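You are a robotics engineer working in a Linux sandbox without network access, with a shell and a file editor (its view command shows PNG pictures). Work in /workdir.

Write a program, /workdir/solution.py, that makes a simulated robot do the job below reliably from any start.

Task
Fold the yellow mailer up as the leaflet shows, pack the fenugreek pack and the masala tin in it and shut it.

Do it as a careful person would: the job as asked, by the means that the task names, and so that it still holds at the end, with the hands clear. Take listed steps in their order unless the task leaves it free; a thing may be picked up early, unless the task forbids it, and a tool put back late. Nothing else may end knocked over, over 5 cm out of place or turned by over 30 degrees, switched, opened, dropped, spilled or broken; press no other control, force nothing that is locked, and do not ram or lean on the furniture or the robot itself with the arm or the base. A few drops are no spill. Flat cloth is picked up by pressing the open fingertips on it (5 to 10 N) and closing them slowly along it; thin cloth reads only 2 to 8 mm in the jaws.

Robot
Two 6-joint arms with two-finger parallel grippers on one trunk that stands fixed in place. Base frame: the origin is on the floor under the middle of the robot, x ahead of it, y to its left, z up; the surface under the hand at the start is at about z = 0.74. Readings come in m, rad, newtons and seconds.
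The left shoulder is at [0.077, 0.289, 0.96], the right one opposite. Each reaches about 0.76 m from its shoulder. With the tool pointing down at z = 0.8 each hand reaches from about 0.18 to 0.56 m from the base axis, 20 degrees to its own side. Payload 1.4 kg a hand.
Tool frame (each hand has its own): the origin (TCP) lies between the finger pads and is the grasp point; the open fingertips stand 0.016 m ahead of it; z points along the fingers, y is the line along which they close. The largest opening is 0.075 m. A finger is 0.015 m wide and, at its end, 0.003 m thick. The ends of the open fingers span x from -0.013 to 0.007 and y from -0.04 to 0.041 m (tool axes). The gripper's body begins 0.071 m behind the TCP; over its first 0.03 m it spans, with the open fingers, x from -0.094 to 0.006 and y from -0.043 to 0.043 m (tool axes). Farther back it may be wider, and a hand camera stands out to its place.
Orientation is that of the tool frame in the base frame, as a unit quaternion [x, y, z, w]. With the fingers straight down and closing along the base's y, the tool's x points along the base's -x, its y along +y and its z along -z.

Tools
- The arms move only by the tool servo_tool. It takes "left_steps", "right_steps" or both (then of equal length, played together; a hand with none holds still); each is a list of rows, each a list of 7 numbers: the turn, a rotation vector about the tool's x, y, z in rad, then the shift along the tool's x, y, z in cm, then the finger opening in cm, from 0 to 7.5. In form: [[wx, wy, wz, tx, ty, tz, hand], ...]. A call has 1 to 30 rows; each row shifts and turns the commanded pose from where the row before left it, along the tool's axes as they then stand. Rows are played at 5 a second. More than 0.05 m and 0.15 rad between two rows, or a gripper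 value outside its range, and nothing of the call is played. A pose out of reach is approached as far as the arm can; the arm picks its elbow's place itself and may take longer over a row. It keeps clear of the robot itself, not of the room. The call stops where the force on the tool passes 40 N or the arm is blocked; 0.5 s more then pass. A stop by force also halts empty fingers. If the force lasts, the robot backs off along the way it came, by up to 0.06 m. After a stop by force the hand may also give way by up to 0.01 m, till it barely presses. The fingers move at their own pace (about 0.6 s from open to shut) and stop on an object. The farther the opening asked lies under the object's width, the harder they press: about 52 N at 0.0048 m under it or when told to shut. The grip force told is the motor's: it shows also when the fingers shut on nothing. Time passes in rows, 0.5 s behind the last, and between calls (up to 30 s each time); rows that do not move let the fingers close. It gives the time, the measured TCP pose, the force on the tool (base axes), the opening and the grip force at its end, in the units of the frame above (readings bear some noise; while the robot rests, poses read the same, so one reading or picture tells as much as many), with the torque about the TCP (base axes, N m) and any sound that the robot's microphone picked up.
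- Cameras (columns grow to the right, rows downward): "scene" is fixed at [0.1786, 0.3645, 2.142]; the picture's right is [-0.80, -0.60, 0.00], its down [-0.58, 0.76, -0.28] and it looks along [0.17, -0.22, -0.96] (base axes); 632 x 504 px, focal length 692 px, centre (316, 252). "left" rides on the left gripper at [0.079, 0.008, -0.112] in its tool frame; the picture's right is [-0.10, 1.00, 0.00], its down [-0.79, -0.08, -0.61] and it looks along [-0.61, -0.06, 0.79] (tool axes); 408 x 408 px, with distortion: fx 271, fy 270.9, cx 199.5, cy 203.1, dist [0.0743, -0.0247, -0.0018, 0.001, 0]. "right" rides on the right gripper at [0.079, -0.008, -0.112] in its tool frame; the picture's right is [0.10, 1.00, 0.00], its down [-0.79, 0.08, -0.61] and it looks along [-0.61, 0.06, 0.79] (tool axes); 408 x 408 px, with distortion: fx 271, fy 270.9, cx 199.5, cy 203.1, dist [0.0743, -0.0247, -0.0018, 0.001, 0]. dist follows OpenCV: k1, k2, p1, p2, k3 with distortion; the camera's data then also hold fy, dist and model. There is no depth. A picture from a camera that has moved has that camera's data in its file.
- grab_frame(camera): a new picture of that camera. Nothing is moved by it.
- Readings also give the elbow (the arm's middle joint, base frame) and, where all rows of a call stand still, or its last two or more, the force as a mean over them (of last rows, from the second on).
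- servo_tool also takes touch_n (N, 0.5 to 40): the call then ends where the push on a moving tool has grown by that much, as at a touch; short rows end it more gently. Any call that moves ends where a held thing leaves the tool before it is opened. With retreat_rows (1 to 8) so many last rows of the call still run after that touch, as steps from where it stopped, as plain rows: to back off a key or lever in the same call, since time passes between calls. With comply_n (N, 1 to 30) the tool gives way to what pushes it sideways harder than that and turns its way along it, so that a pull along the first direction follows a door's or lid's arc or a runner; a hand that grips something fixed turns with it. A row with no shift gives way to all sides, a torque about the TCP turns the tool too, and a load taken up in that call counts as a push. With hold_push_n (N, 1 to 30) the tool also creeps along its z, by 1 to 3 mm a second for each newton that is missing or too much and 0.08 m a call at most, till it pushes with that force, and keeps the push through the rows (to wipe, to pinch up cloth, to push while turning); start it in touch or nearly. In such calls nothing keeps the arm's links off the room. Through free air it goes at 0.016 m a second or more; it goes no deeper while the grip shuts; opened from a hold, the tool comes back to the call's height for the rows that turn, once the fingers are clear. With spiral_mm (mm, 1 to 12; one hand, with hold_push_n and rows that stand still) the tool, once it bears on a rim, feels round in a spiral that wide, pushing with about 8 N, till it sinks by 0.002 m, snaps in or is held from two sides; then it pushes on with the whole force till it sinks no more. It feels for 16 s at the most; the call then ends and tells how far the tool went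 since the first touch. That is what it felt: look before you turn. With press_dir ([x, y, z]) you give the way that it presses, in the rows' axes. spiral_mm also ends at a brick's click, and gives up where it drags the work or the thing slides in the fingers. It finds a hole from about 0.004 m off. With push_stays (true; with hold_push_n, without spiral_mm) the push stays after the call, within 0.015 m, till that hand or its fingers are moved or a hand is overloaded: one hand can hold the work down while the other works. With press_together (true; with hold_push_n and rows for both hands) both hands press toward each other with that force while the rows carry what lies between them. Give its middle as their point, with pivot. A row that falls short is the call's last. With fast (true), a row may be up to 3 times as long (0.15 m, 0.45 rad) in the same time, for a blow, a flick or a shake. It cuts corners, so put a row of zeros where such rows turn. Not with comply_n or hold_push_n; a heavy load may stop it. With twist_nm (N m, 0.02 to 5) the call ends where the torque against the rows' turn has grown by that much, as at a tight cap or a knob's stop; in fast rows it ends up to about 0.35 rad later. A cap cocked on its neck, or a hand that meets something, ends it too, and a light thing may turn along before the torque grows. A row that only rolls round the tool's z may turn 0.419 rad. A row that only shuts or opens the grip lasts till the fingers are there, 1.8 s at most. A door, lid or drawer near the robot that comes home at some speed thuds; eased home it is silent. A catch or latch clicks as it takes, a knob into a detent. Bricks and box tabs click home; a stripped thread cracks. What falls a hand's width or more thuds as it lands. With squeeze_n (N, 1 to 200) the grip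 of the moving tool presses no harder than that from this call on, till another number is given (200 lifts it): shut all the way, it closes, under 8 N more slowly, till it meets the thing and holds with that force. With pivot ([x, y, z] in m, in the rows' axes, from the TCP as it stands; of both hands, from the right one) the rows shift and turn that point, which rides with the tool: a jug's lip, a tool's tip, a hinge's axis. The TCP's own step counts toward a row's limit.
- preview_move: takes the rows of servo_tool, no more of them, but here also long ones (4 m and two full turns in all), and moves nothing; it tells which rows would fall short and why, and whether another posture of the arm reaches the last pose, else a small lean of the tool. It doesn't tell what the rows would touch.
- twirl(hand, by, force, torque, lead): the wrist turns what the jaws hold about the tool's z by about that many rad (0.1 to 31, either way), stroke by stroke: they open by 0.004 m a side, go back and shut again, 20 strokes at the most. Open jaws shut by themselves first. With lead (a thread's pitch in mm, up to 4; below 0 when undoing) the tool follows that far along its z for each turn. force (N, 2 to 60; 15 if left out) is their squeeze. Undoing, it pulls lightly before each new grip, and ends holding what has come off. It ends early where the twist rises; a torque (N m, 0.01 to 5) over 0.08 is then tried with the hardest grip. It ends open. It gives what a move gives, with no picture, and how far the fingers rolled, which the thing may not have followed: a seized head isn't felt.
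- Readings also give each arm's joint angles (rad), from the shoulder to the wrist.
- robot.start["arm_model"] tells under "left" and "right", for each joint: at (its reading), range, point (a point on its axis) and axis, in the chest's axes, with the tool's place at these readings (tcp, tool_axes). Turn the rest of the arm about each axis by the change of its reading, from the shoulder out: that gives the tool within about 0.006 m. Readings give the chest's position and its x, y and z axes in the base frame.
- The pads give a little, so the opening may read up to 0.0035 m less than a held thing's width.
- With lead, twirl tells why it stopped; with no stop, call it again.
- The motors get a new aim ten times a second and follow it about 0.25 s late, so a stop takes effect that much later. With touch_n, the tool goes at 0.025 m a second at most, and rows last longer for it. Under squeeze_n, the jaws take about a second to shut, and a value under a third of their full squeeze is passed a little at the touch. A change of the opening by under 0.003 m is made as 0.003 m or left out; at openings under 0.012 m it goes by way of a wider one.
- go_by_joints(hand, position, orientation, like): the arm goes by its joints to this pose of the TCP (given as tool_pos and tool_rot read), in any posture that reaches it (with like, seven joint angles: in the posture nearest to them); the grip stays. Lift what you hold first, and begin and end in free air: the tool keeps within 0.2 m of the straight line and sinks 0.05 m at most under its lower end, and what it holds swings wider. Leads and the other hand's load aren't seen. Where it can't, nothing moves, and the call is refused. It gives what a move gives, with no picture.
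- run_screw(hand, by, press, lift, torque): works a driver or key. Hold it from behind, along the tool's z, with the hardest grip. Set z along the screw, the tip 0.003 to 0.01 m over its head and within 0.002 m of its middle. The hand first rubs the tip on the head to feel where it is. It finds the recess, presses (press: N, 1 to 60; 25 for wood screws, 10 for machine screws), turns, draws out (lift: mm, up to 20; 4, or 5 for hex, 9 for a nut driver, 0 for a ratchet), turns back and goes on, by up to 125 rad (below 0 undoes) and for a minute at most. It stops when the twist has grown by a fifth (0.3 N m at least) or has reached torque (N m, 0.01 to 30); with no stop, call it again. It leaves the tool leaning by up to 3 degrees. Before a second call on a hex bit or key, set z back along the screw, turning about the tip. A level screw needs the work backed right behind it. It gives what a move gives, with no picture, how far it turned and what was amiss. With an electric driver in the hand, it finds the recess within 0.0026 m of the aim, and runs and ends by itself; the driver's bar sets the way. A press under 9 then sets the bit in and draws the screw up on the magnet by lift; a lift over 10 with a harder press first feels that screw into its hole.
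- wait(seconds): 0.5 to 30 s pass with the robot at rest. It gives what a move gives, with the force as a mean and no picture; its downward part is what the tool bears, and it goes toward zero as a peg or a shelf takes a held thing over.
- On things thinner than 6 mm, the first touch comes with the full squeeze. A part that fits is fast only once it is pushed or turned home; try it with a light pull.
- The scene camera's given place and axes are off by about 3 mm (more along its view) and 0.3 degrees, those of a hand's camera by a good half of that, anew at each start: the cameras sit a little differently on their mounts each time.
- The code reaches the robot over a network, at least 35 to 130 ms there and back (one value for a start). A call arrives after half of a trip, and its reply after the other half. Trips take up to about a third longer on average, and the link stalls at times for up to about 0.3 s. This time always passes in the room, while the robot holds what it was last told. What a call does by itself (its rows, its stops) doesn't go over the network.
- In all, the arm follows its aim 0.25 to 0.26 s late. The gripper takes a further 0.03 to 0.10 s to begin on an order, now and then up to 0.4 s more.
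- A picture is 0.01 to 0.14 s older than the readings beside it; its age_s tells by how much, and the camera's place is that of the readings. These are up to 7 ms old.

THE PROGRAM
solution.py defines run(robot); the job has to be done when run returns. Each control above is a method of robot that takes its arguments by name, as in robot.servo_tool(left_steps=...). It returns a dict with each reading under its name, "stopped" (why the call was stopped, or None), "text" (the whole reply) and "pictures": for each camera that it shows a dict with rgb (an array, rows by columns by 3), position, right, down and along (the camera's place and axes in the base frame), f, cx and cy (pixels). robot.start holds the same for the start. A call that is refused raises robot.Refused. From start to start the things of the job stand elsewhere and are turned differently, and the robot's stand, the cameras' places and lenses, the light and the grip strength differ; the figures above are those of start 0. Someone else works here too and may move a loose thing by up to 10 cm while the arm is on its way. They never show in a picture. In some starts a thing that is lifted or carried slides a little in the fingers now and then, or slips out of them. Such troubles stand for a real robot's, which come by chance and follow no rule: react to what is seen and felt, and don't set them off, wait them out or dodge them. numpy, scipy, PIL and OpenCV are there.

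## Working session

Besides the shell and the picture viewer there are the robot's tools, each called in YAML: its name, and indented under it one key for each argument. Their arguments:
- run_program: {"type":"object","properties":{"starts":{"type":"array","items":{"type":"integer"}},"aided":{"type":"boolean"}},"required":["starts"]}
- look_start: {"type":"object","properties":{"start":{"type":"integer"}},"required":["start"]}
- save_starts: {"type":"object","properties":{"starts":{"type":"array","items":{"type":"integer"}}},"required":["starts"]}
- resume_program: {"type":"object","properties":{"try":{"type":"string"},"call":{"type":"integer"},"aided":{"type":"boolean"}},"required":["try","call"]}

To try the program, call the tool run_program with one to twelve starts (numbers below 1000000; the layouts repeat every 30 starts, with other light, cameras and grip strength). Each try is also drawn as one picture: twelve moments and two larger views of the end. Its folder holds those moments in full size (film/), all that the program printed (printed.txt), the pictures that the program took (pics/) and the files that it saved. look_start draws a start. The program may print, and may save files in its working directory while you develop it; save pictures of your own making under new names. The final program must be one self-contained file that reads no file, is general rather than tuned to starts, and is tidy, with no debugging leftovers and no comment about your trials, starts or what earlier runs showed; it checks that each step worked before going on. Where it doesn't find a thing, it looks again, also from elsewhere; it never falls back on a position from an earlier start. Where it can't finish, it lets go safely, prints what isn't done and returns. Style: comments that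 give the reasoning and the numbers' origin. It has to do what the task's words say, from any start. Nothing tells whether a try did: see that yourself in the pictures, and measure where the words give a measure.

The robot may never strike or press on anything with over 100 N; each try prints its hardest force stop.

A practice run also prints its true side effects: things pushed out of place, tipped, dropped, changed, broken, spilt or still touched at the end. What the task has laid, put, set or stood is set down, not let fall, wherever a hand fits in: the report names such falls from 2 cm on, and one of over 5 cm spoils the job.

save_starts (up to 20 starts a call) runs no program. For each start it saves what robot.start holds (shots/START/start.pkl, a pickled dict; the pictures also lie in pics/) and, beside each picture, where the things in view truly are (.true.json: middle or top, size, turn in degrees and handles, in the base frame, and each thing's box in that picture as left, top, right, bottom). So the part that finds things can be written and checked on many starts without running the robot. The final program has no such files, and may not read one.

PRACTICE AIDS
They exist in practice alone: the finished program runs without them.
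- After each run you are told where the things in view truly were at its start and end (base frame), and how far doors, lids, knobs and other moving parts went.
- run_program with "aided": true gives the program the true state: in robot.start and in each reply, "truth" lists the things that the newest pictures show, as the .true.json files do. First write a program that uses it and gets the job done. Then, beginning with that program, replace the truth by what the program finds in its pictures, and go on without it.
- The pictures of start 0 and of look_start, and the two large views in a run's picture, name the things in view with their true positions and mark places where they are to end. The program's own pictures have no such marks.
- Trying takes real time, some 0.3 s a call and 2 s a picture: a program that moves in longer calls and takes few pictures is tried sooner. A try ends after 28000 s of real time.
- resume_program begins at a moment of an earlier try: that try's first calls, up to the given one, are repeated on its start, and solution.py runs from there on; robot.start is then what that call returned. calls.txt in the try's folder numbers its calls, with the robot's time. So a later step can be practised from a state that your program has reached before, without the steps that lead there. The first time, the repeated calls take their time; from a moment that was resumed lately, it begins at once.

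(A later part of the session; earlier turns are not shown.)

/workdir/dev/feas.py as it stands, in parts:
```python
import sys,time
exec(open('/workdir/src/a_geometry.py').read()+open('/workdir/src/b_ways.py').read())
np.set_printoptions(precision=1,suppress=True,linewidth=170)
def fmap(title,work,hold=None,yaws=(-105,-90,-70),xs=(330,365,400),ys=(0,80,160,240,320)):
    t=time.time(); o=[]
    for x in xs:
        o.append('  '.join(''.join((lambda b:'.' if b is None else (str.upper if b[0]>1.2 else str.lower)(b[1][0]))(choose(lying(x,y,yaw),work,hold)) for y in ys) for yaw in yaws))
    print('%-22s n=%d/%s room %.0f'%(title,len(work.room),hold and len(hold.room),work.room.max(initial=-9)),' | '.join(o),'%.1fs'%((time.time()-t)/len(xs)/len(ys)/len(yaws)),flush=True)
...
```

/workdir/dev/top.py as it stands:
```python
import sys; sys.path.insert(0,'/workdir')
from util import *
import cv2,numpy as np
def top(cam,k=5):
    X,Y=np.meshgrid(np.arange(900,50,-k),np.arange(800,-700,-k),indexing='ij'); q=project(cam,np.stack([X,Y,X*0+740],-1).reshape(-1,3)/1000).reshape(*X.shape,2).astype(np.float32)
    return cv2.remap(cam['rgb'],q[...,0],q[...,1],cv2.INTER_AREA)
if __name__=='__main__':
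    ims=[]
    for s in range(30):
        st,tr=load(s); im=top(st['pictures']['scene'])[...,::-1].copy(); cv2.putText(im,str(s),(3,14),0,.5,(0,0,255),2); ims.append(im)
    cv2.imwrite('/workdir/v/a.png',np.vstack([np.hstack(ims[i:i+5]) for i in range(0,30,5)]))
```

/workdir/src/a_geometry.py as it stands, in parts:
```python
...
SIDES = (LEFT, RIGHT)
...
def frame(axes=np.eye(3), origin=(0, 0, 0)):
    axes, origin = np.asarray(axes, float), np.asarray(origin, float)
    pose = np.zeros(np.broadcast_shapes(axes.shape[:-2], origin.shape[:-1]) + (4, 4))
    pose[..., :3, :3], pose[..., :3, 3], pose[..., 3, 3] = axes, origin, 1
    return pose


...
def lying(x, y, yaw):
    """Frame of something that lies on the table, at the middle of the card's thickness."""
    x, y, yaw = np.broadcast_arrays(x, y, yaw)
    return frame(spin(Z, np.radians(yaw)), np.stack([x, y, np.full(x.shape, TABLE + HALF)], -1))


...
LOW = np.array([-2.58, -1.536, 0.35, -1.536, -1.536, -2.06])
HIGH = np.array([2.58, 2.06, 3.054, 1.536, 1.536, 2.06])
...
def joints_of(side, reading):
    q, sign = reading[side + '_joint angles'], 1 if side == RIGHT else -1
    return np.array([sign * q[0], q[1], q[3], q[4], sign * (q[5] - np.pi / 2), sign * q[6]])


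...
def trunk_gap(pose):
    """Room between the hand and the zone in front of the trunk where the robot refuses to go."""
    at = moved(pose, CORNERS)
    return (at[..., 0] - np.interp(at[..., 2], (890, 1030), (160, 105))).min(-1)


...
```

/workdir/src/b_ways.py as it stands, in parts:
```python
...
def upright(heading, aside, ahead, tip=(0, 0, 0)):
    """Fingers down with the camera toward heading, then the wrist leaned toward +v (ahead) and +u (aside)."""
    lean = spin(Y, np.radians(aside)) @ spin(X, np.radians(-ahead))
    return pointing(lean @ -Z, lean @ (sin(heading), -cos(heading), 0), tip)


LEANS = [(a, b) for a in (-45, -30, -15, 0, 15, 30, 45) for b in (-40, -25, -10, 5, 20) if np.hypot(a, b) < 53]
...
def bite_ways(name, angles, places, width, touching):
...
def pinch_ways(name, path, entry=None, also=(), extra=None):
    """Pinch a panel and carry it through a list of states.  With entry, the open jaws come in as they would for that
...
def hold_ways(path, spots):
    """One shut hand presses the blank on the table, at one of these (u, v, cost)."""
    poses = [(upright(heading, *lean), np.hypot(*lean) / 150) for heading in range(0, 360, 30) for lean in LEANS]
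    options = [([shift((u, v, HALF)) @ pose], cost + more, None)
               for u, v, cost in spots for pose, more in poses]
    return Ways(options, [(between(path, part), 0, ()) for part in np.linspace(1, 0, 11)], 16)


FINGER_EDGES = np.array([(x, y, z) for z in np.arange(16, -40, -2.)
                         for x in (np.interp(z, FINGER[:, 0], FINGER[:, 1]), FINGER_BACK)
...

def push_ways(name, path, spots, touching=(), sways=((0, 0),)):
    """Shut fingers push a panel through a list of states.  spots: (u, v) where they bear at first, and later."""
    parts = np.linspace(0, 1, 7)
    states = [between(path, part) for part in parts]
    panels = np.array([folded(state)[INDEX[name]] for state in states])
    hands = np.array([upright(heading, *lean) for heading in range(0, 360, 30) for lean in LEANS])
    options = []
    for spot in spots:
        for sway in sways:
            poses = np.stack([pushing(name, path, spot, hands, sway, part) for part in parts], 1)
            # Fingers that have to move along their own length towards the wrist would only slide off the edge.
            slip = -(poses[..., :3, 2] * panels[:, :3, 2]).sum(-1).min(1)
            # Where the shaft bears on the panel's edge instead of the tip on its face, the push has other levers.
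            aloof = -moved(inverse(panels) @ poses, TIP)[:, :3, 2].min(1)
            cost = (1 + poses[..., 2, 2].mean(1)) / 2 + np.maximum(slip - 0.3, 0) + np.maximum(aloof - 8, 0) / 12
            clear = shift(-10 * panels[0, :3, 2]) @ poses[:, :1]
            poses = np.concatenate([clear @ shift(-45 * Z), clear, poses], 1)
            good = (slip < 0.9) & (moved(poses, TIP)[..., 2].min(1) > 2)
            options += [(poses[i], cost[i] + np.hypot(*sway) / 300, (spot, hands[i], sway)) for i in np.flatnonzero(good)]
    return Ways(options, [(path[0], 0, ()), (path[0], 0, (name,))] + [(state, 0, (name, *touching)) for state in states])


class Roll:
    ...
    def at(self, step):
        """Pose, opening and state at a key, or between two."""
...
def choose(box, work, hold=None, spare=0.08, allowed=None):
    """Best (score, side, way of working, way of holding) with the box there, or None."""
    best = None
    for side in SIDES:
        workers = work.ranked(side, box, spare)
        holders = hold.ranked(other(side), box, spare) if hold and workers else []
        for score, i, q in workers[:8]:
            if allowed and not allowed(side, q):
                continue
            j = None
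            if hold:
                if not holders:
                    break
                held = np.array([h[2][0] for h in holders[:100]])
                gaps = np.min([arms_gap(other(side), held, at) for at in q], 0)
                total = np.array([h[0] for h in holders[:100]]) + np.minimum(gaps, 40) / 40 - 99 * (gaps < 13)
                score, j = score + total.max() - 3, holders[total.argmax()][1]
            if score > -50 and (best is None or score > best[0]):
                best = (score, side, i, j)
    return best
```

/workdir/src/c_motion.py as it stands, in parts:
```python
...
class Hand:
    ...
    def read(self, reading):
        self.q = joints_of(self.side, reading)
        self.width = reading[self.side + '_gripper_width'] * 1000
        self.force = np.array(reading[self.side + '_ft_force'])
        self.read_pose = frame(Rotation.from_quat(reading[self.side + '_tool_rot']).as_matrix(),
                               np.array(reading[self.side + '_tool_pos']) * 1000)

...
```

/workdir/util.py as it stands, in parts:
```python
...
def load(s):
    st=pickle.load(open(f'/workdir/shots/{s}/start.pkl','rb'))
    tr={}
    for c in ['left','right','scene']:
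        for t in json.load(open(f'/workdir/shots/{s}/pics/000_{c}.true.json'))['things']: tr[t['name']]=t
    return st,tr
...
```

```bash
cd /workdir; ls runs/058_start19 | head; for r in 049 055 056 057 058; do echo == $r; f=$(ls runs/${r}_start19/*.py 2>/dev/null | head -1); [ -n "$f" ] && sed -n '/^def main/,$p' $f; done; cat runs/058_start19/out.txt | head -70
```

```text
calls.txt
film
film.png
log.pkl
out.txt
pics
printed.txt
solution.py
st
== 049
def main(g):
    d=pickle.load(open(glob.glob('/workdir/runs/048_*')[0]+'/st/85.pkl','rb'))
    for h,H in g.hands.items():
        cv=lambda q:joints_of(h,{h+'_joint angles':np.insert(q,2,0)}); H.aim=cv(d['c'][h]); H.goal=cv(d['qd'][h]); H.opening=d['grip'][h]*10; H.offset=d['off'][h][0]*1000; H.twist=d['off'][h][1]; H.seat=d['mnt'][h]
    g.robot.n=86; g.angles={FRONT:79}; g.robot.ang[FRONT]=79; g.robot.box=g.box=lying(393,70,-87)
    g.survey()
    for side in SIDES:
        n=side+' inner wall'
        for i in range(3):
            r=g.angles.get(n,0)+g.angles.get(side+' wall top',0)
            if r>18: break
            g.bite(n,(-8,8),62,(n,side+' wall top'),r)
    for i in range(3):
        if g.angles.get(BACK,0)>20: break
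        g.bite(BACK,(-117,-111,111,117),59.5,(BACK,'left back ear','right back ear'),g.angles.get(BACK,0))
== 055
def main(g):
    g.load(52,185); n='left wing'; g.loud=True; g.fine=2
    g.fold(n,[{n:t,BACK:110*(i+1)/4} for i,t in enumerate((40,20,0,-15))],{n:55},('lid',),FLOOR_SPOTS,30,.5); expect(g,back_wall=45,left_wing=15)
    g.wait(10); g.survey()
    g.push('lid',{BACK:145},[((-76,190),),((76,190),),((-76,150),),((76,150),)],FLOOR_SPOTS+WALL_SPOTS,30,(n,'right wing')); expect(g,back_wall=80)
    g.wait(10); g.survey()
== 056
def main(g):
    g.load(55,221); g.loud=False; g.fine=3
    g.push('flap',{BACK:145},[((u,275),(u,262)) for u in(-60,-30,0,30,60)],WALL_SPOTS,30,('lid',),60); expect(g,back_wall=82)
    for side in SIDES:
        for w,v in(('front',-92),('back',92)):
            n=f'{side} {w} ear'; g.push(n,{n:140},[((SIGN[side]*142,v),)],FLOOR_SPOTS,10); expect(g,**{n:78})
    g.loud=True
    g.roll(RIGHT)
== 057
def main(g):
    g.load(52,185); g.loud=True; g.fine=2; n='left wing'
    g.fold(n,[{n:t,BACK:b,'lid':55*f-b} for t,b,f in zip((42,28,15,10),(40,80,120,160),(.4,.7,.9,1))],{n:55},('lid',),[(u,-35,abs(u)/200) for u in(-40,0,40,80,130)],30,.55); expect(g,back_wall=90,lid=-45,left_wing=15)
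    g.loud=False; g.fine=0
    g.push(FRONT,{FRONT:165},[((u,-114),) for u in(-70,-35,35,70)],[(u,v,(abs(u)-80)/80) for u in(-130,-85,85,130) for v in(15,35)],20,(),65,[(0,0),(0,20)]); expect(g,front_wall=92)
    for side in (RIGHT,LEFT):
        for w,v in(('front',-84),('back',84)):
            n=f'{side} {w} ear'; s=SIGN[side]; g.push(n,{n:140},[((s*143,v),)],FLOOR_SPOTS,10,(),65,[(-s*a,c) for a in(0,25) for c in(0,-20)]); expect(g,**{n:82})
    g.loud=True; g.fine=3
    g.roll(RIGHT)
== 058
def main(g):
    g.load(55,221); g.loud=False; g.fine=0
    g.push('flap',[{BACK:155}],[((u,275),(u,262)) for u in(-60,-30,0,30,60)],WALL_SPOTS,60,('lid',),55); expect(g,back_wall=88)
    g.push(FRONT,[{FRONT:165}],[((u,-114),) for u in(-70,-35,35,70)],[(u,v,(abs(u)-80)/80) for u in(-130,-85,85,130) for v in(15,35)],20,(),65,[(0,0),(0,20)]); expect(g,front_wall=92)
    for side in (RIGHT,LEFT):
        for w in(FRONT,BACK):
            g.ear(side,w); expect(g,**{f'{side} {w.split()[0]} ear':82})
    g.loud=True; g.fine=3
    g.roll(RIGHT)
drag [365.  -1. -69.] [360.   0. -60.]
223 look r [-0.3  0.1 -0.6 -1.5  0.5  0.3] sd3.1 91/129
224 r 79 -73 40 F -2 1 2 w44 FW=78 RIW=27 LIW=27 BW=44 LLW=6
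228 == t=560 [359.   0. -60.] 
plan -0.19 left room 10 [158 -25 2 h-95 l29,-10] [-60 232 130 h-80 l-42,20]
230 look r [-1.  -0.9  0.7  1.7  1.3  4.3] sd0.9 96/140
234 look l [-0.3  0.1 -0.6 -2.7  2.9 -0. ] sd1.0 103/130
237 l -60 -115 90 F -0 2 3 w0 RBE=-5 L=23
240 l -88 86 228 F 0 -1 -2 w0 BW=82 RBE=-1 L=11
242 == t=648 [359.   0. -60.] 
plan 0.78 right room 20 [-130 15 1 h180 l-15,-10] [70 -88 48 h0 l15,-10]
244 look l [ 0.3 -1.1  0.4  3.9 -7.  -0.6] sd0.3 84/112
248 look r [ 0.3  0.7 -0.1  4.4 -0.7 -0.1] sd2.9 56/101
250 r 70 -33 29 F -0 -10 15 w0 FW=141 LFE=-8 RFE=-7
252 r 81 -73 97 F -1 -0 -2 w0 FW=87 LFE=-10 RFE=-10
254 == t=695 [359.   0. -60.] 
plan 1.37 right room 15 [-125 -20 2 h180 l-15,5] [139 -86 21 h180 l15,-10]
256 look l [ 0.8  0.4  0.2 -0.3  0.5 -0.6] sd0.4 70/102
260 look r [ 0.3 -0.   0.4 -2.1  4.1  2.3] sd1.8 83/97
262 r 81 -35 25 F 3 3 -1 w0 FW=78 RFE=134
264 r 131 -29 70 F -1 -1 -1 w0 RFE=80
266 == t=728 [359.   0. -60.] 
drag [359.   0. -60.] [360.  40. -70.]
269 look r [-0.1  0.2  0.   1.1 -4.5 -2.7] sd3.1 66/94
271 r 78 -71 40 F -1 -2 1 w3 FW=76
272 r 30 -61 41 F 2 -3 1 w3 B(-32 22 -11) BW=80
274 == t=754 [362.  39. -71.] B(2 2 -1)
plan 0.90 right room 7 [-80 -30 2 h180 l-15,5] [147 86 34 h180 l44,-10]
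277 look l [-0.5 -0.4 -0.8 -2.   2.7  0.3] sd0.8 66/97
281 look r [-0.5 -1.  -0.1 -0.7  1.9  1. ] sd1.2 56/76
282 r 146 85 34 F 1 0 1 w0 RIW=22
283 r 68 37 41 F 2 -4 3 w0 B(1 -3 -1) RWT=-2 BW=71 RBE=143
285 r 145 20 80 F 1 3 1 w0 B(1 -3 -1) RIW=20 RBE=86
287 == t=790 [359.  37. -72.] B(1 -3 -1)
drag [359.  37. -72.] [ 400.   80. -100.]
291 look r [-0.4  1.8  0.2  0.7 -1.6 -2.1] sd2.4 77/106
294 r 8 -45 43 F 4 -4 0 w3 B(-25 51 -29) tilt1 FW=74
296 == t=820 [ 400.   76. -101.] B(4 1 -1)
plan 1.47 left room 11 [80 0 2 h0 l-0,5] [-140 -89 16 h-0 l-14,-25]
298 look r [ 1.   0.8 -0.3 -2.2 -0.6 -5.8] sd0.6 62/77
302 look l [-0.3  0.3  0.4 -2.6  1.4  5.8] sd1.8 97/116
304 l -88 -31 34 F -3 3 -0 w0 B(0 -2 0) FW=85 LFE=135
306 l -128 -45 75 F 0 2 -1 w0 B(0 -2 0) FW=79 LFE=81
308 == t=850 [ 398.   76. -101.] B(0 -2 0)
plan 0.00 left room 8 [125 -20 2 h-93 l15,-10] [-147 95 27 h0 l-29,-10]
310 look r [ 1.  -0.6  0.1 -2.  -2.4  4.9] sd3.0 60/81
312 r 130 -23 1 F 0 -1 20 w0 RWT=0
314 look l [ 0.7 -0.6 -0.6 -1.9  0.7 -0.5] sd1.2 67/96
316 l -71 45 43 F -1 -4 0 w0 LBE=143
318 l -135 25 89 F -0 2 -0 w0 BW=69 LBE=85
320 == t=887 [ 398.   76. -101.] 
plan 1.14 right room 13 [-20 -25 1 h-87 l-15,-10] [223 0 9 h-101 l46,-15]
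322 look l [-0.3 -0.2  0.2  3.7 -0.6 -4.4] sd1.1 97/125
323 l -22 -29 2 F 0 -0 3 w0 
324 l -23 -30 -0 F 0 0 20 w0 
326 look r [-0.1 -0.2 -0.6 -2.7  1.9  1.6] sd0.9 105/155
330 settle [[-3,6,5],[0,6,4],[0,-4,-1],[1,-2,-2],[1,0,-1]]
331 r 207 -0 43 F 1 -0 -3 w0 RIW=36 RWT=4 ROW=7
332 r 185 -1 67 F 2 0 -3 w0 RIW=49 RWT=9 ROW=15
333 r 156 -1 89 F 0 0 -2 w0 RIW=54 RWT=11 ROW=32
334 r 116 0 103 F 4 -2 1 w0 ROW=56
335 r 91 0 102 F 3 -3 1 w10 RFE=85 RIW=52 ROW=74
336 r 70 1 95 F 3 -3 1 w20 RFE=89 ROW=89 RBE=89
337 r 71 1 85 F 3 -3 2 w45 RIW=61 RWT=12 RBE=91
338 r 77 2 74 F 2 -3 2 w70 RIW=77 RBE=89
339 r 84 3 60 F -1 -1 5 w70 RIW=98 RWT=10 ROW=86
340 r 77 4 51 F -2 -1 11 w70 RFE=113 RIW=100 RWT=6 ROW=94 RBE=103
341 r 73 4 48 F 1 -2 14 w60 RFE=115 RIW=102 RBE=102
342 r 82 4 47 F -1 0 12 w46 RFE=99 RIW=114 ROW=90 BW=71 RBE=90
343 r 80 5 44 F -1 -1 9 w51 RFE=90 RIW=112 RWT=8
```

View /workdir/start0/pics/000_scene.png

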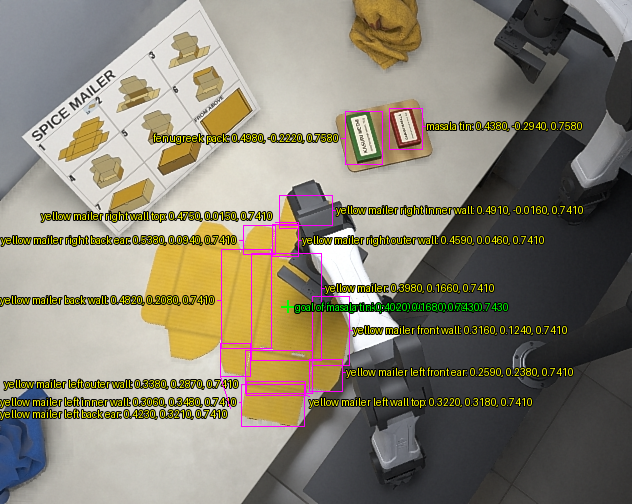

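```bash
cd /workdir; python3 -c "
from util import *
import collections
c=collections.Counter()
for s in range(30):
    st,tr=load(s)
    for k in tr:
        if not k.startswith('yellow mailer '): c[k]+=1
print(c)
st,tr=load(0)
for k,t in tr.items():
    if not k.startswith('yellow mailer ') : print(k,{a:b for a,b in t.items() if a not in('name','box')})
print(tr['yellow mailer back wall'])
import numpy as np
for s in range(30):
    st,tr=load(s); m=tr['yellow mailer']; cam=st['pictures']['scene']
    print(s,(np.array(m['centre'][:2])*1000).round(),m['yaw'],[ (np.array(tr[k]['centre'][:2])*1000).round().tolist()+[tr[k]['yaw']] for k in('fenugreek pack','masala tin') if k in tr],(np.array(cam['position'])*1000).round(),round(cam['f']),cam['rgb'].shape[:2])
"
```

```text
Counter({'yellow mailer': 30, 'fenugreek pack': 30, 'masala tin': 30, 'bamboo board': 13, 'yellow t-shirt': 11, 'blue napkin': 1})
yellow mailer {'centre': [0.398, 0.166, 0.741], 'size': [0.206, 0.123, 0.003], 'yaw': -63.0, 'tilt': 0, 'foot_top_z': [0.74, 0.743]}
fenugreek pack {'centre': [0.498, -0.222, 0.758], 'size': [0.11, 0.054, 0.018], 'yaw': -40.0, 'tilt': 0, 'foot_top_z': [0.749, 0.767]}
masala tin {'centre': [0.438, -0.294, 0.758], 'size': [0.085, 0.052, 0.018], 'yaw': -40.0, 'tilt': 0, 'foot_top_z': [0.749, 0.767]}
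{'name': 'yellow mailer back wall', 'centre': [0.482, 0.208, 0.741], 'moves': 'turns', 'axis': [0.45, -0.89, 0.0], 'pivot': [0.453, 0.194, 0.741], 'now': -0.0, 'shut_open': [90.0, 0.0], 'box': [221, 249, 271, 348]}
0 [398. 166.] -63.0 [[498.0, -222.0, -40.0], [438.0, -294.0, -40.0]] [ 179.  364. 2142.] 692 (504, 632)
1 [367. 189.] -80.0 [[497.0, -226.0, 131.0], [567.0, -164.0, 131.0]] [ 218. -369. 1806.] 632 (504, 632)
2 [307. 238.] -115.0 [[392.0, -155.0, 115.0], [477.0, -115.0, 115.0]] [  72. 1344. 2012.] 692 (504, 632)
3 [400.  69.] -68.0 [[519.0, -301.0, 84.0], [612.0, -311.0, 84.0]] [ 349. -426. 1783.] 622 (504, 632)
4 [461.  95.] -77.0 [[500.0, -307.0, -87.0], [406.0, -312.0, -87.0]] [ 195.  -22. 1854.] 465 (504, 632)
5 [369.  42.] -112.0 [[512.0, -346.0, -109.0], [423.0, -316.0, -109.0]] [ 375. -268. 1828.] 503 (504, 632)
6 [447. 140.] -123.0 [[542.0, -228.0, -63.0], [458.0, -271.0, -63.0]] [ 217.   96. 1882.] 520 (504, 632)
7 [386. 103.] -111.0 [[363.0, -203.0, 52.0], [437.0, -261.0, 52.0]] [ 389.  328. 1730.] 530 (504, 632)
8 [437. 282.] -67.0 [[509.0, -112.0, -37.0], [452.0, -186.0, -37.0]] [ 209.  334. 1836.] 589 (504, 632)
9 [345. 129.] -127.0 [[378.0, -214.0, 109.0], [467.0, -184.0, 109.0]] [ 269. -356. 1790.] 683 (504, 632)
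10 [498. 187.] -65.0 [[527.0, -170.0, -81.0], [434.0, -185.0, -81.0]] [ 307.    7. 1881.] 427 (504, 632)
11 [335. 116.] -74.0 [[569.0, -305.0, -50.0], [497.0, -365.0, -50.0]] [ 280.  181. 1846.] 484 (504, 632)
12 [466.  91.] -75.0 [[631.0, -260.0, -79.0], [539.0, -278.0, -79.0]] [ 331. -125. 1902.] 407 (504, 632)
13 [293. 253.] -91.0 [[415.0, -170.0, 179.0], [416.0, -76.0, 179.0]] [ 154.  -27. 1856.] 558 (504, 632)
14 [416. 345.] -95.0 [[427.0, 4.0, 14.0], [450.0, -87.0, 14.0]] [ 167. -369. 1697.] 692 (504, 632)
15 [386. 133.] -69.0 [[546.0, -238.0, 125.0], [623.0, -185.0, 125.0]] [ 257. -332. 1833.] 567 (504, 632)
16 [388. 272.] -89.0 [[464.0, -177.0, 153.0], [506.0, -93.0, 153.0]] [ 228.  133. 1863.] 493 (504, 632)
17 [486. 209.] -23.0 [[411.0, -149.0, 84.0], [504.0, -159.0, 84.0]] [ 511.  727. 1615.] 488 (504, 632)
18 [435. 179.] -81.0 [[360.0, -187.0, 117.0], [444.0, -145.0, 117.0]] [ 178.  -76. 1782.] 517 (504, 632)
19 [354.  83.] -92.0 [[507.0, -314.0, -88.0], [413.0, -318.0, -88.0]] [ 263.  261. 1708.] 470 (504, 632)
20 [377. 149.] -121.0 [[472.0, -278.0, 9.0], [486.0, -371.0, 9.0]] [ 235. -249. 1791.] 450 (504, 632)
21 [500. 269.] -87.0 [[585.0, -163.0, -146.0], [532.0, -85.0, -146.0]] [ 307.  302. 1825.] 616 (504, 632)
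22 [392. 199.] -102.0 [[396.0, -222.0, 112.0], [483.0, -186.0, 112.0]] [ 302.  351. 1770.] 526 (504, 632)
23 [410. 195.] -106.0 [[345.0, -250.0, 116.0], [430.0, -209.0, 116.0]] [ 156.  370. 2126.] 692 (504, 632)
24 [396. 148.] -95.0 [[413.0, -220.0, 5.0], [422.0, -314.0, 5.0]] [ 226.  263. 1789.] 558 (504, 632)
25 [353.  94.] -93.0 [[315.0, -278.0, 42.0], [378.0, -348.0, 42.0]] [ 245.  212. 1795.] 499 (504, 632)
26 [337. 192.] -93.0 [[465.0, -285.0, 165.0], [490.0, -194.0, 165.0]] [ 107. 1432. 1745.] 692 (504, 632)
27 [373. 173.] -74.0 [[380.0, -267.0, -132.0], [310.0, -204.0, -132.0]] [ -33. 1290. 1898.] 692 (504, 632)
28 [442. 190.] -71.0 [[507.0, -163.0, 62.0], [590.0, -207.0, 62.0]] [ 182.  192. 1828.] 440 (504, 632)
29 [303. 163.] -88.0 [[407.0, -186.0, -14.0], [384.0, -277.0, -14.0]] [1.000e+00 6.490e+02 1.474e+03] 542 (504, 632)
```

```bash
cd /workdir; python3 dev/top.py; python3 -c "
import cv2
im=cv2.imread('/workdir/v/a.png'); print(im.shape)"
```

```text
(1020, 1500, 3)
```

View /workdir/v/a.png

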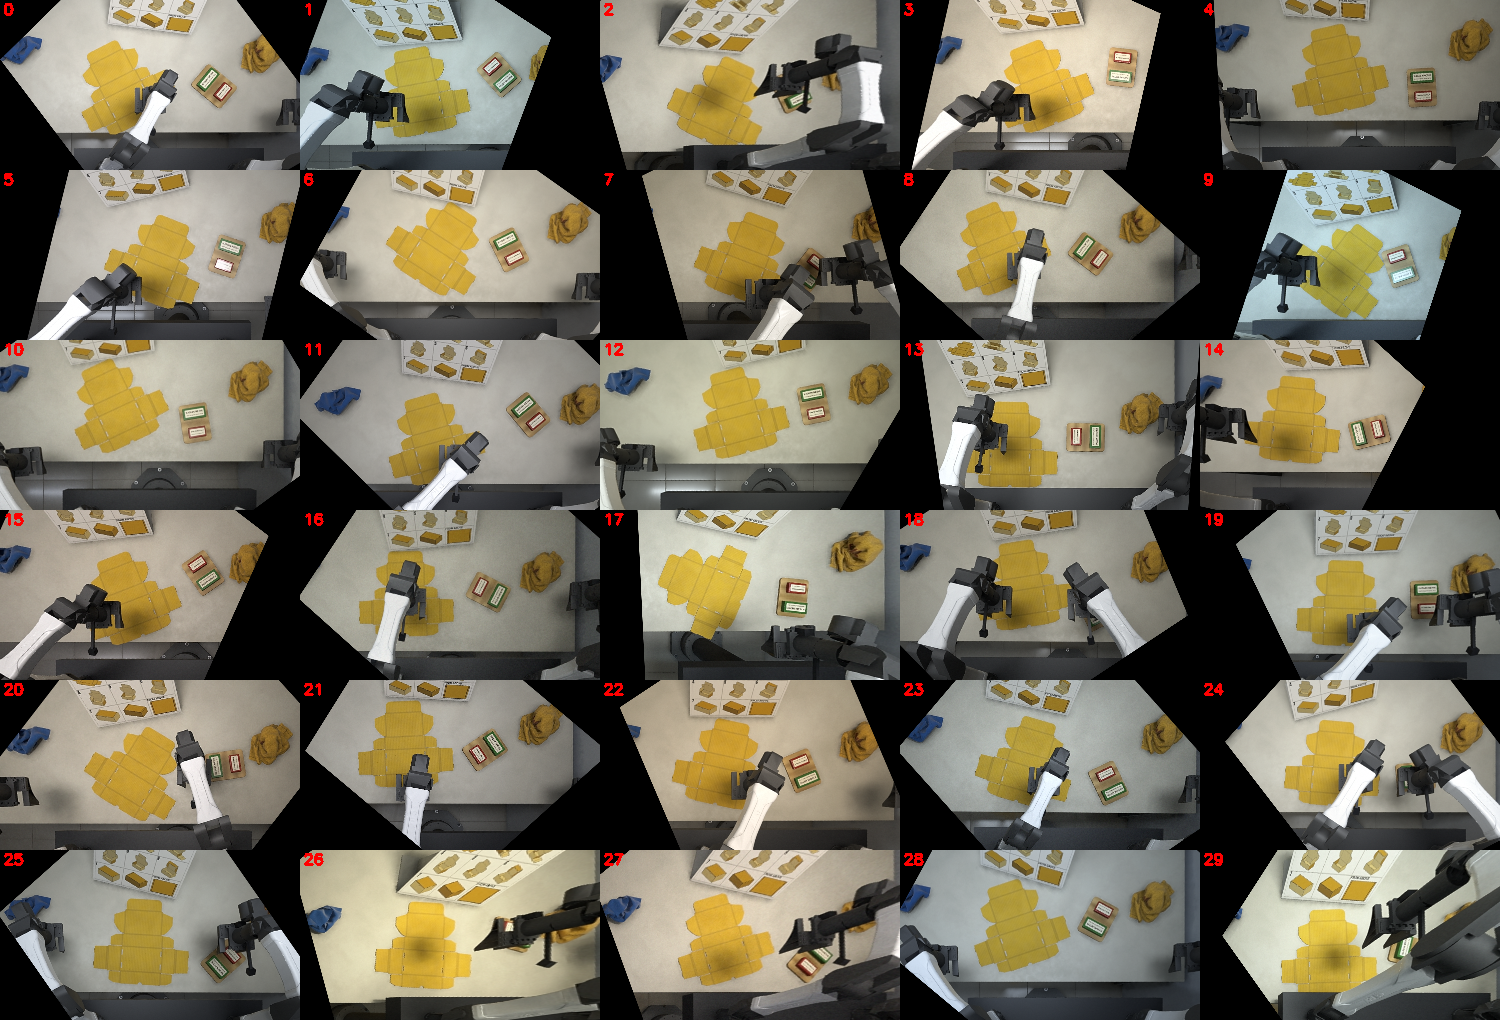

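```bash
cd /workdir; python3 - <<'E'
import pickle
L=pickle.load(open('runs/058_start19/log.pkl','rb'))[1]
print([(l[0],l[1][0]) for l in L])
from util import *
for s in range(30):
    st,tr=load(s)
    for k in('yellow t-shirt','blue napkin','bamboo board'):
        if k in tr and s<6: print(s,k,tr[k]['centre'],tr[k]['size'],tr[k].get('foot_top_z'))
E
python3 dev/show.py 58 228 254 287 320 256 281 314 326 -n 4
```

```text
[(223, 'r'), (228, 's'), (230, 'r'), (234, 'l'), (242, 's'), (244, 'l'), (248, 'r'), (254, 's'), (256, 'l'), (260, 'r'), (266, 's'), (269, 'r'), (274, 's'), (277, 'l'), (281, 'r'), (287, 's'), (291, 'r'), (296, 's'), (298, 'r'), (302, 'l'), (308, 's'), (310, 'r'), (314, 'l'), (320, 's'), (322, 'l'), (326, 'r'), (346, 's')]Traceback (most recent call last):
  File "<stdin>", line 8, in <module>
KeyError: 'size'
```

View /workdir/v/a.png

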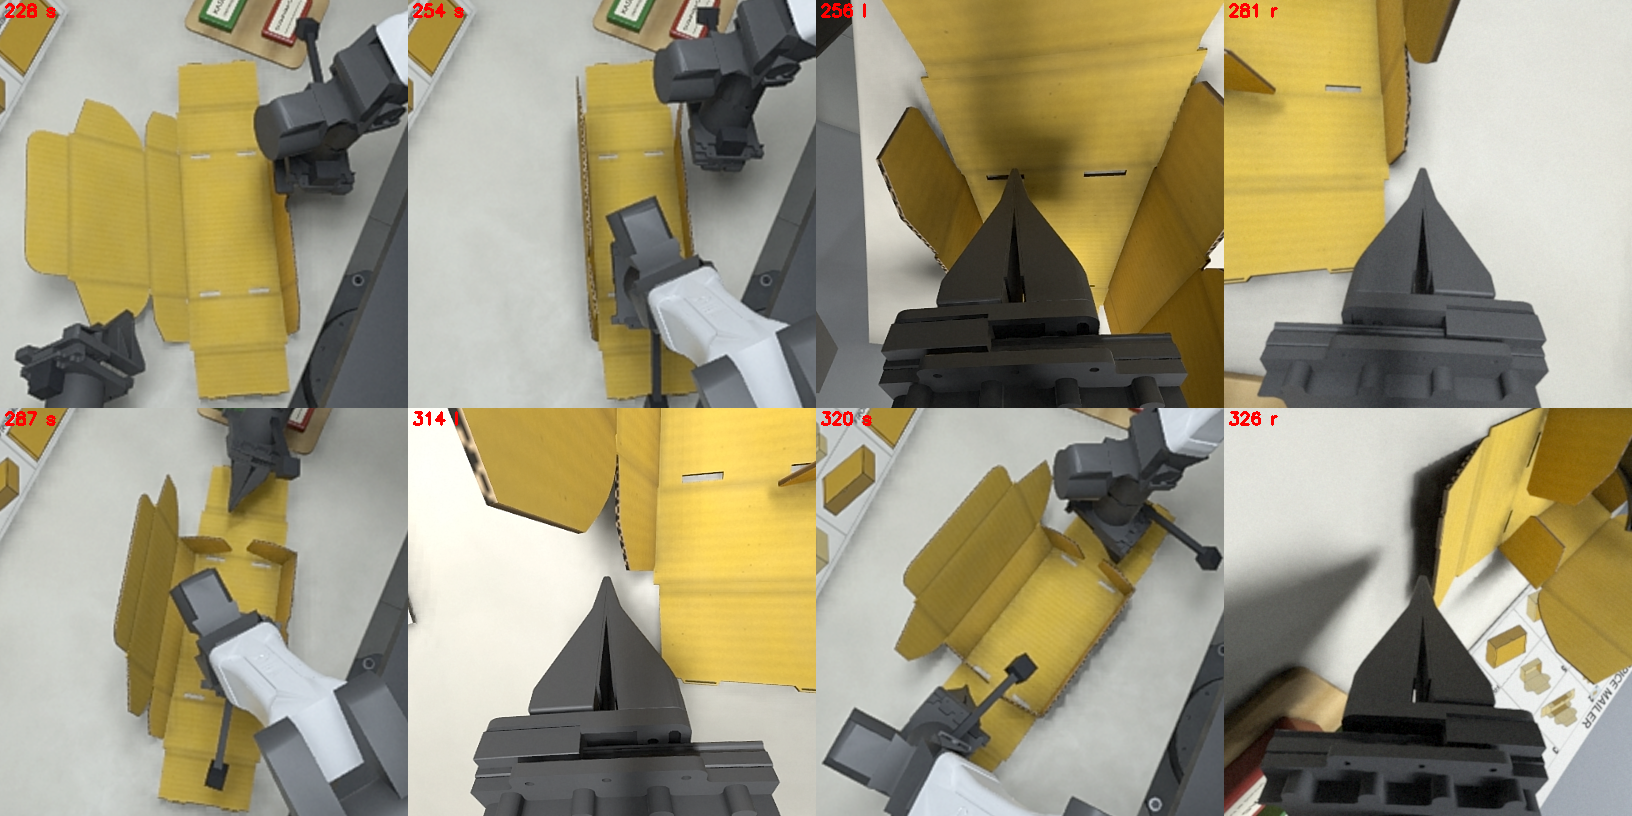

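```bash
cd /workdir; python3 - <<'E'
from util import *
exec(open('src/a_geometry.py').read())
for s in range(30):
    st,tr=load(s); o=[]
    for h in SIDES:
        P=frame(Rotation.from_quat(st[h+'_tool_rot']).as_matrix(),np.array(st[h+'_tool_pos'])*1000); q=joints_of(h,st)
        o.append('%s h%.0f tz%.1f gap%.0f m%.2f'%(P[:3,3].round(),np.degrees(np.arctan2(P[1,0],P[0,0])),P[2,2],trunk_gap(P),np.minimum(q-LOW,HIGH-q).min()))
    if s%2==0 or s>24: print(s,*o,sep='  ')
for s in range(8):
    st,tr=load(s)
    for k in('yellow t-shirt','blue napkin','bamboo board'):
        if k in tr: print(s,{a:b for a,b in tr[k].items() if a!='box'})
E
```

```text
0  [311. 115. 951.] h179 tz-1.0 gap106 m0.29  [ 264. -466.  967.] h179 tz-1.0 gap59 m0.26
2  [ 346.  254. 1002.] h180 tz-1.0 gap140 m0.11  [ 297. -410. 1005.] h179 tz-1.0 gap92 m0.11
4  [285. 432. 977.] h-179 tz-1.0 gap80 m0.23  [ 240. -493.  986.] h179 tz-1.0 gap35 m0.19
6  [334. 514. 952.] h-179 tz-1.0 gap127 m0.26  [ 257. -469.  970.] h179 tz-1.0 gap53 m0.25
8  [327. 219. 950.] h180 tz-1.0 gap122 m0.32  [ 373. -454.  951.] h179 tz-1.0 gap167 m0.24
10  [ 250.  479. 1004.] h-179 tz-1.0 gap45 m0.12  [ 276. -444.  988.] h179 tz-1.0 gap71 m0.18
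12  [274. 439. 966.] h-179 tz-1.0 gap71 m0.26  [ 301. -550.  952.] h179 tz-1.0 gap95 m0.26
14  [338. 354. 980.] h179 tz-1.0 gap132 m0.20  [ 310. -365.  948.] h179 tz-1.0 gap107 m0.32
16  [ 327.  225. 1003.] h180 tz-1.0 gap121 m0.11  [ 372. -451.  948.] h179 tz-1.0 gap166 m0.26
18  [328. 224. 950.] h180 tz-1.0 gap122 m0.32  [ 314. -110.  986.] h-179 tz-1.0 gap109 m0.15
20  [280. 442. 988.] h-179 tz-1.0 gap74 m0.19  [ 348. -184.  951.] h-179 tz-1.0 gap142 m0.29
22  [303. 137. 971.] h179 tz-1.0 gap99 m0.23  [ 275. -442.  970.] h179 tz-1.0 gap72 m0.24
24  [321.  83. 952.] h179 tz-1.0 gap116 m0.26  [ 306. -130.  951.] h-180 tz-1.0 gap101 m0.31
25  [362. 468. 953.] h-179 tz-1.0 gap155 m0.25  [ 364. -229.  950.] h-180 tz-1.0 gap159 m0.29
26  [347. 189. 951.] h180 tz-1.0 gap142 m0.29  [ 336. -510.  952.] h179 tz-1.0 gap130 m0.25
27  [ 291.  168. 1013.] h180 tz-1.0 gap84 m0.09  [ 269. -458. 1014.] h179 tz-1.0 gap64 m0.07
28  [ 247.  477. 1010.] h-179 tz-1.0 gap42 m0.10  [ 275. -447.  949.] h179 tz-1.0 gap72 m0.32
29  [306. 127. 951.] h179 tz-1.0 gap101 m0.31  [ 328. -518.  951.] h179 tz-1.0 gap122 m0.26
1 {'name': 'yellow t-shirt', 'centre': [0.583, -0.441, 0.772], 'corners': [[0.482, -0.39, 0.744], [0.63, -0.559, 0.748], [0.682, -0.485, 0.742], [0.512, -0.341, 0.743]], 'top_z': 0.851, 'own_corners': [[0.504, -0.445, 0.741], [0.576, -0.437, 0.741], [0.632, -0.539, 0.741], [0.528, -0.364, 0.741]], 'lies_open': 0.21, 'neck': [0.667, -0.464, 0.745]}
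4 {'name': 'bamboo board', 'centre': [0.453, -0.309, 0.744], 'size': [0.14, 0.19, 0.009], 'yaw': -87.0, 'tilt': 0, 'foot_top_z': [0.74, 0.749]}
6 {'name': 'yellow t-shirt', 'centre': [0.633, -0.541, 0.772], 'corners': [[0.532, -0.49, 0.744], [0.68, -0.659, 0.748], [0.732, -0.585, 0.742], [0.562, -0.441, 0.743]], 'top_z': 0.851, 'own_corners': [[0.554, -0.545, 0.741], [0.626, -0.537, 0.741], [0.682, -0.639, 0.741], [0.578, -0.464, 0.741]], 'lies_open': 0.21, 'neck': [0.717, -0.564, 0.745]}
6 {'name': 'blue napkin', 'centre': [0.642, 0.668, 0.765], 'corners': [[0.58, 0.66, 0.763], [0.707, 0.544, 0.743], [0.72, 0.605, 0.741], [0.638, 0.778, 0.741]], 'top_z': 0.808, 'own_corners': [[0.6, 0.676, 0.741], [0.638, 0.778, 0.741], [0.592, 0.687, 0.789], [0.707, 0.544, 0.743]], 'lies_open': 0.21}
6 {'name': 'bamboo board', 'centre': [0.5, -0.249, 0.744], 'size': [0.14, 0.19, 0.009], 'yaw': -63.0, 'tilt': 0, 'foot_top_z': [0.74, 0.749]}
7 {'name': 'bamboo board', 'centre': [0.4, -0.232, 0.744], 'size': [0.14, 0.19, 0.009], 'yaw': 52.0, 'tilt': 0, 'foot_top_z': [0.74, 0.749]}
```

```bash
cd /workdir; python3 - <<'E'
import re
p='src/a_geometry.py'; s=open(p).read()
s=s.replace("""    return (at[..., 0] - np.interp(at[..., 2], (890, 1030), (160, 105))).min(-1)""","""    return np.maximum(at[..., 0] - np.interp(at[..., 2], (890, 1030), (160, 105)), abs(at[..., 1]) - 520).min(-1)""")
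open(p,'w').write(s)
p='src/b_ways.py'; s=open(p).read()
s=s.replace("held = np.array([h[2][0] for h in holders[:100]])","held = np.array([h[2][-1] for h in holders[:100]])")
s=s.replace("""FINGER_EDGES = np""","""def grip_ways(path):
    \"\"\"One hand holds the box by its front wall, which it keeps upright.\"\"\"
    first, *rest = [{**state, 'front wall': 90} for state in path]
    return pinch_ways('front wall', [path[0], *rest], first)


FINGER_EDGES = np""",1)
open(p,'w').write(s)
E
cat > /tmp/f1.py <<'E'
import sys; sys.path[:0]=['/workdir/dev','/workdir']
from feas import *
from util import load
FW,BW='front wall','back wall'
w=bite_ways(FW,{},(-60,-35,35,60),63,(FW,)); o=[]
for s in range(30):
    m=load(s)[1]['yellow mailer']; b=choose(lying(m['centre'][0]*1000,m['centre'][1]*1000,m['yaw']),w)
    o.append('%d:%s'%(s,b and '%.1f%s%d'%(b[0],b[1][0],w.details[b[2]].lean)))
print(*o)
for a in(25,39):
    path=[{FW:a},{FW:160}]
    try: fmap('FW push %d'%a,push_ways(FW,path,[((u,-116),(u,-114)) for u in(-70,-35,35,70)],(),[(0,0),(0,20),(0,40)]),hold_ways(path,[(u,v,0) for u in(-130,-85,85,130) for v in(15,35)]+[(u,90,0) for u in(-60,0,60)]))
    except Trouble as e: print(e)
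    fmap('FW drag %d'%a,pinch_ways(FW,[{FW:a},{FW:80}],{FW:70}))
A={FW:82,BW:75,'lid':5,'left inner wall':27,'right inner wall':27}
path=[A,{**A,BW:158}]
for sp in([((u,112),) for u in(-88,88)],[((u,112),) for u in(-70,70)],[((u,112),) for u in(-35,0,35)]):
    try: fmap('BW push',push_ways(BW,path,sp,('lid',),[(0,0),(0,-20),(0,-40)]),hold_ways(path,[(u,v,0) for u in(-158,158) for v in(-25,0,20)]))
    except Trouble as e: print(e)
E
python3 /tmp/f1.py
```

```text
0:2.0l12 1:2.0l12 2:1.5l0 3:2.0l12 4:1.2l24 5:2.0r12 6:1.1r24 7:2.0r12 8:1.4l12 9:1.5l12 10:1.1l24 11:2.0l12 12:1.3l24 13:None 14:1.3l12 15:2.0l12 16:1.6l12 17:2.0l12 18:1.3l12 19:1.8l12 20:1.8r12 21:None 22:1.4l12 23:0.9l34 24:1.3l12 25:1.8l12 26:1.9l12 27:2.0l12 28:1.5l12 29:1.3l12
FW push 25             n=192/1985 room 28 .....  .....  ..... | l.lll  .....  r.... | rllll  ....l  rrrrr 0.1s
FW drag 25             n=104/None room 9 .....  .....  rrrrr | LLLLL  lllrl  RRRRR | LLRLL  LLRRR  RRRRR 0.0s
FW push 39             n=2254/1984 room 32 lllll  rrlll  rrrrr | lllll  lllrr  RRRRR | LLLLl  LLRrr  RRRRR 0.4s
FW drag 39             n=104/None room 12 lllll  .....  RRRRR | RLLLL  RRRLL  LLLLL | RRRLL  RRRLL  RRRLL 0.0s
BW push                n=28/94 room 2 rrrrr  lrr..  llll. | rrrrr  .....  lll.. | rrrr.  .....  ll... 0.0s
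BW push                n=16/94 room 5 rrrrr  lrr..  llll. | rrrr.  .....  lll.. | rrrr.  .....  ll... 0.0s
the card leaves no room for the hand
```

```bash
cd /workdir; python3 - <<'E'
p='src/b_ways.py'; s=open(p).read()
s=s.replace("def push_ways(name, path, spots, touching=(), sways=((0, 0),)):","def push_ways(name, path, spots, touching=(), sways=((0, 0),), leans=LEANS):")
s=s.replace("hands = np.array([upright(heading, *lean) for heading in range(0, 360, 30) for lean in LEANS])","hands = np.array([upright(heading, *lean) for heading in range(0, 360, 30) for lean in leans])")
open(p,'w').write(s)
E
cat > /tmp/f1.py <<'E'
import sys; sys.path[:0]=['/workdir/dev','/workdir']
from feas import *
FW,BW='front wall','back wall'
for b in(44,70):
  A={FW:82,BW:b,'lid':0,'left inner wall':27,'right inner wall':27,'left wing':6}
  path=[A,{**A,BW:152}]
  H=hold_ways(path,[(u,v,0) for u in(-158,158) for v in(-25,0,20)]+[(u,v,0) for u in(-135,135) for v in(-25,20)])
  for s in(-1,1):
    for n,v in(('lid',145),('lid',175),(BW,112)):
        L=[(s*a,c) for a in(45,55,65,75,85) for c in(-20,-10,0,10,20,30)]
        try:
            w=push_ways(n,path,[((s*78,v),)],('lid',BW,'left wing','right wing'),[(0,0),(0,-20),(0,-40),(-s*20,-20)],L)
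            fmap('BW%d %d %s %d'%(b,s,n[:3],v),w,H,yaws=(-110,-90,-70),ys=(0,80,160,240))
        except Trouble as e: print(b,s,n,v,e)
E
python3 /tmp/f1.py
```

```text
44 -1 lid 145 the card leaves no room for the hand
BW44 -1 lid 175        n=17/91 room 4 ....  ....  .... | ....  ....  .... | ....  ....  .... 0.0s
44 -1 back wall 112 the card leaves no room for the hand
44 1 lid 145 the card leaves no room for the hand
44 1 lid 175 the card leaves no room for the hand
44 1 back wall 112 the card leaves no room for the hand
BW70 -1 lid 145        n=53/88 room 12 ....  l...  lll. | ....  l...  lll. | ....  ....  lll. 0.0s
BW70 -1 lid 175        n=144/88 room 14 ....  l...  ll.. | ....  ....  lll. | ....  ....  ll.. 0.0s
BW70 -1 bac 112        n=20/88 room 6 ....  l...  lll. | ....  ....  lll. | ....  ....  ll.. 0.0s
BW70 1 lid 145         n=36/88 room 11 rrrr  .rrr  .... | rrrr  ....  .... | rrrr  ....  .... 0.0s
BW70 1 lid 175         n=97/88 room 13 rrrr  .rrr  .... | rrrr  .rrr  .... | rrrr  ..r.  .... 0.0s
BW70 1 bac 112         n=13/88 room 5 rrrr  rrr.  .... | rrrr  ....  .... | rrrr  ....  .... 0.0s
```

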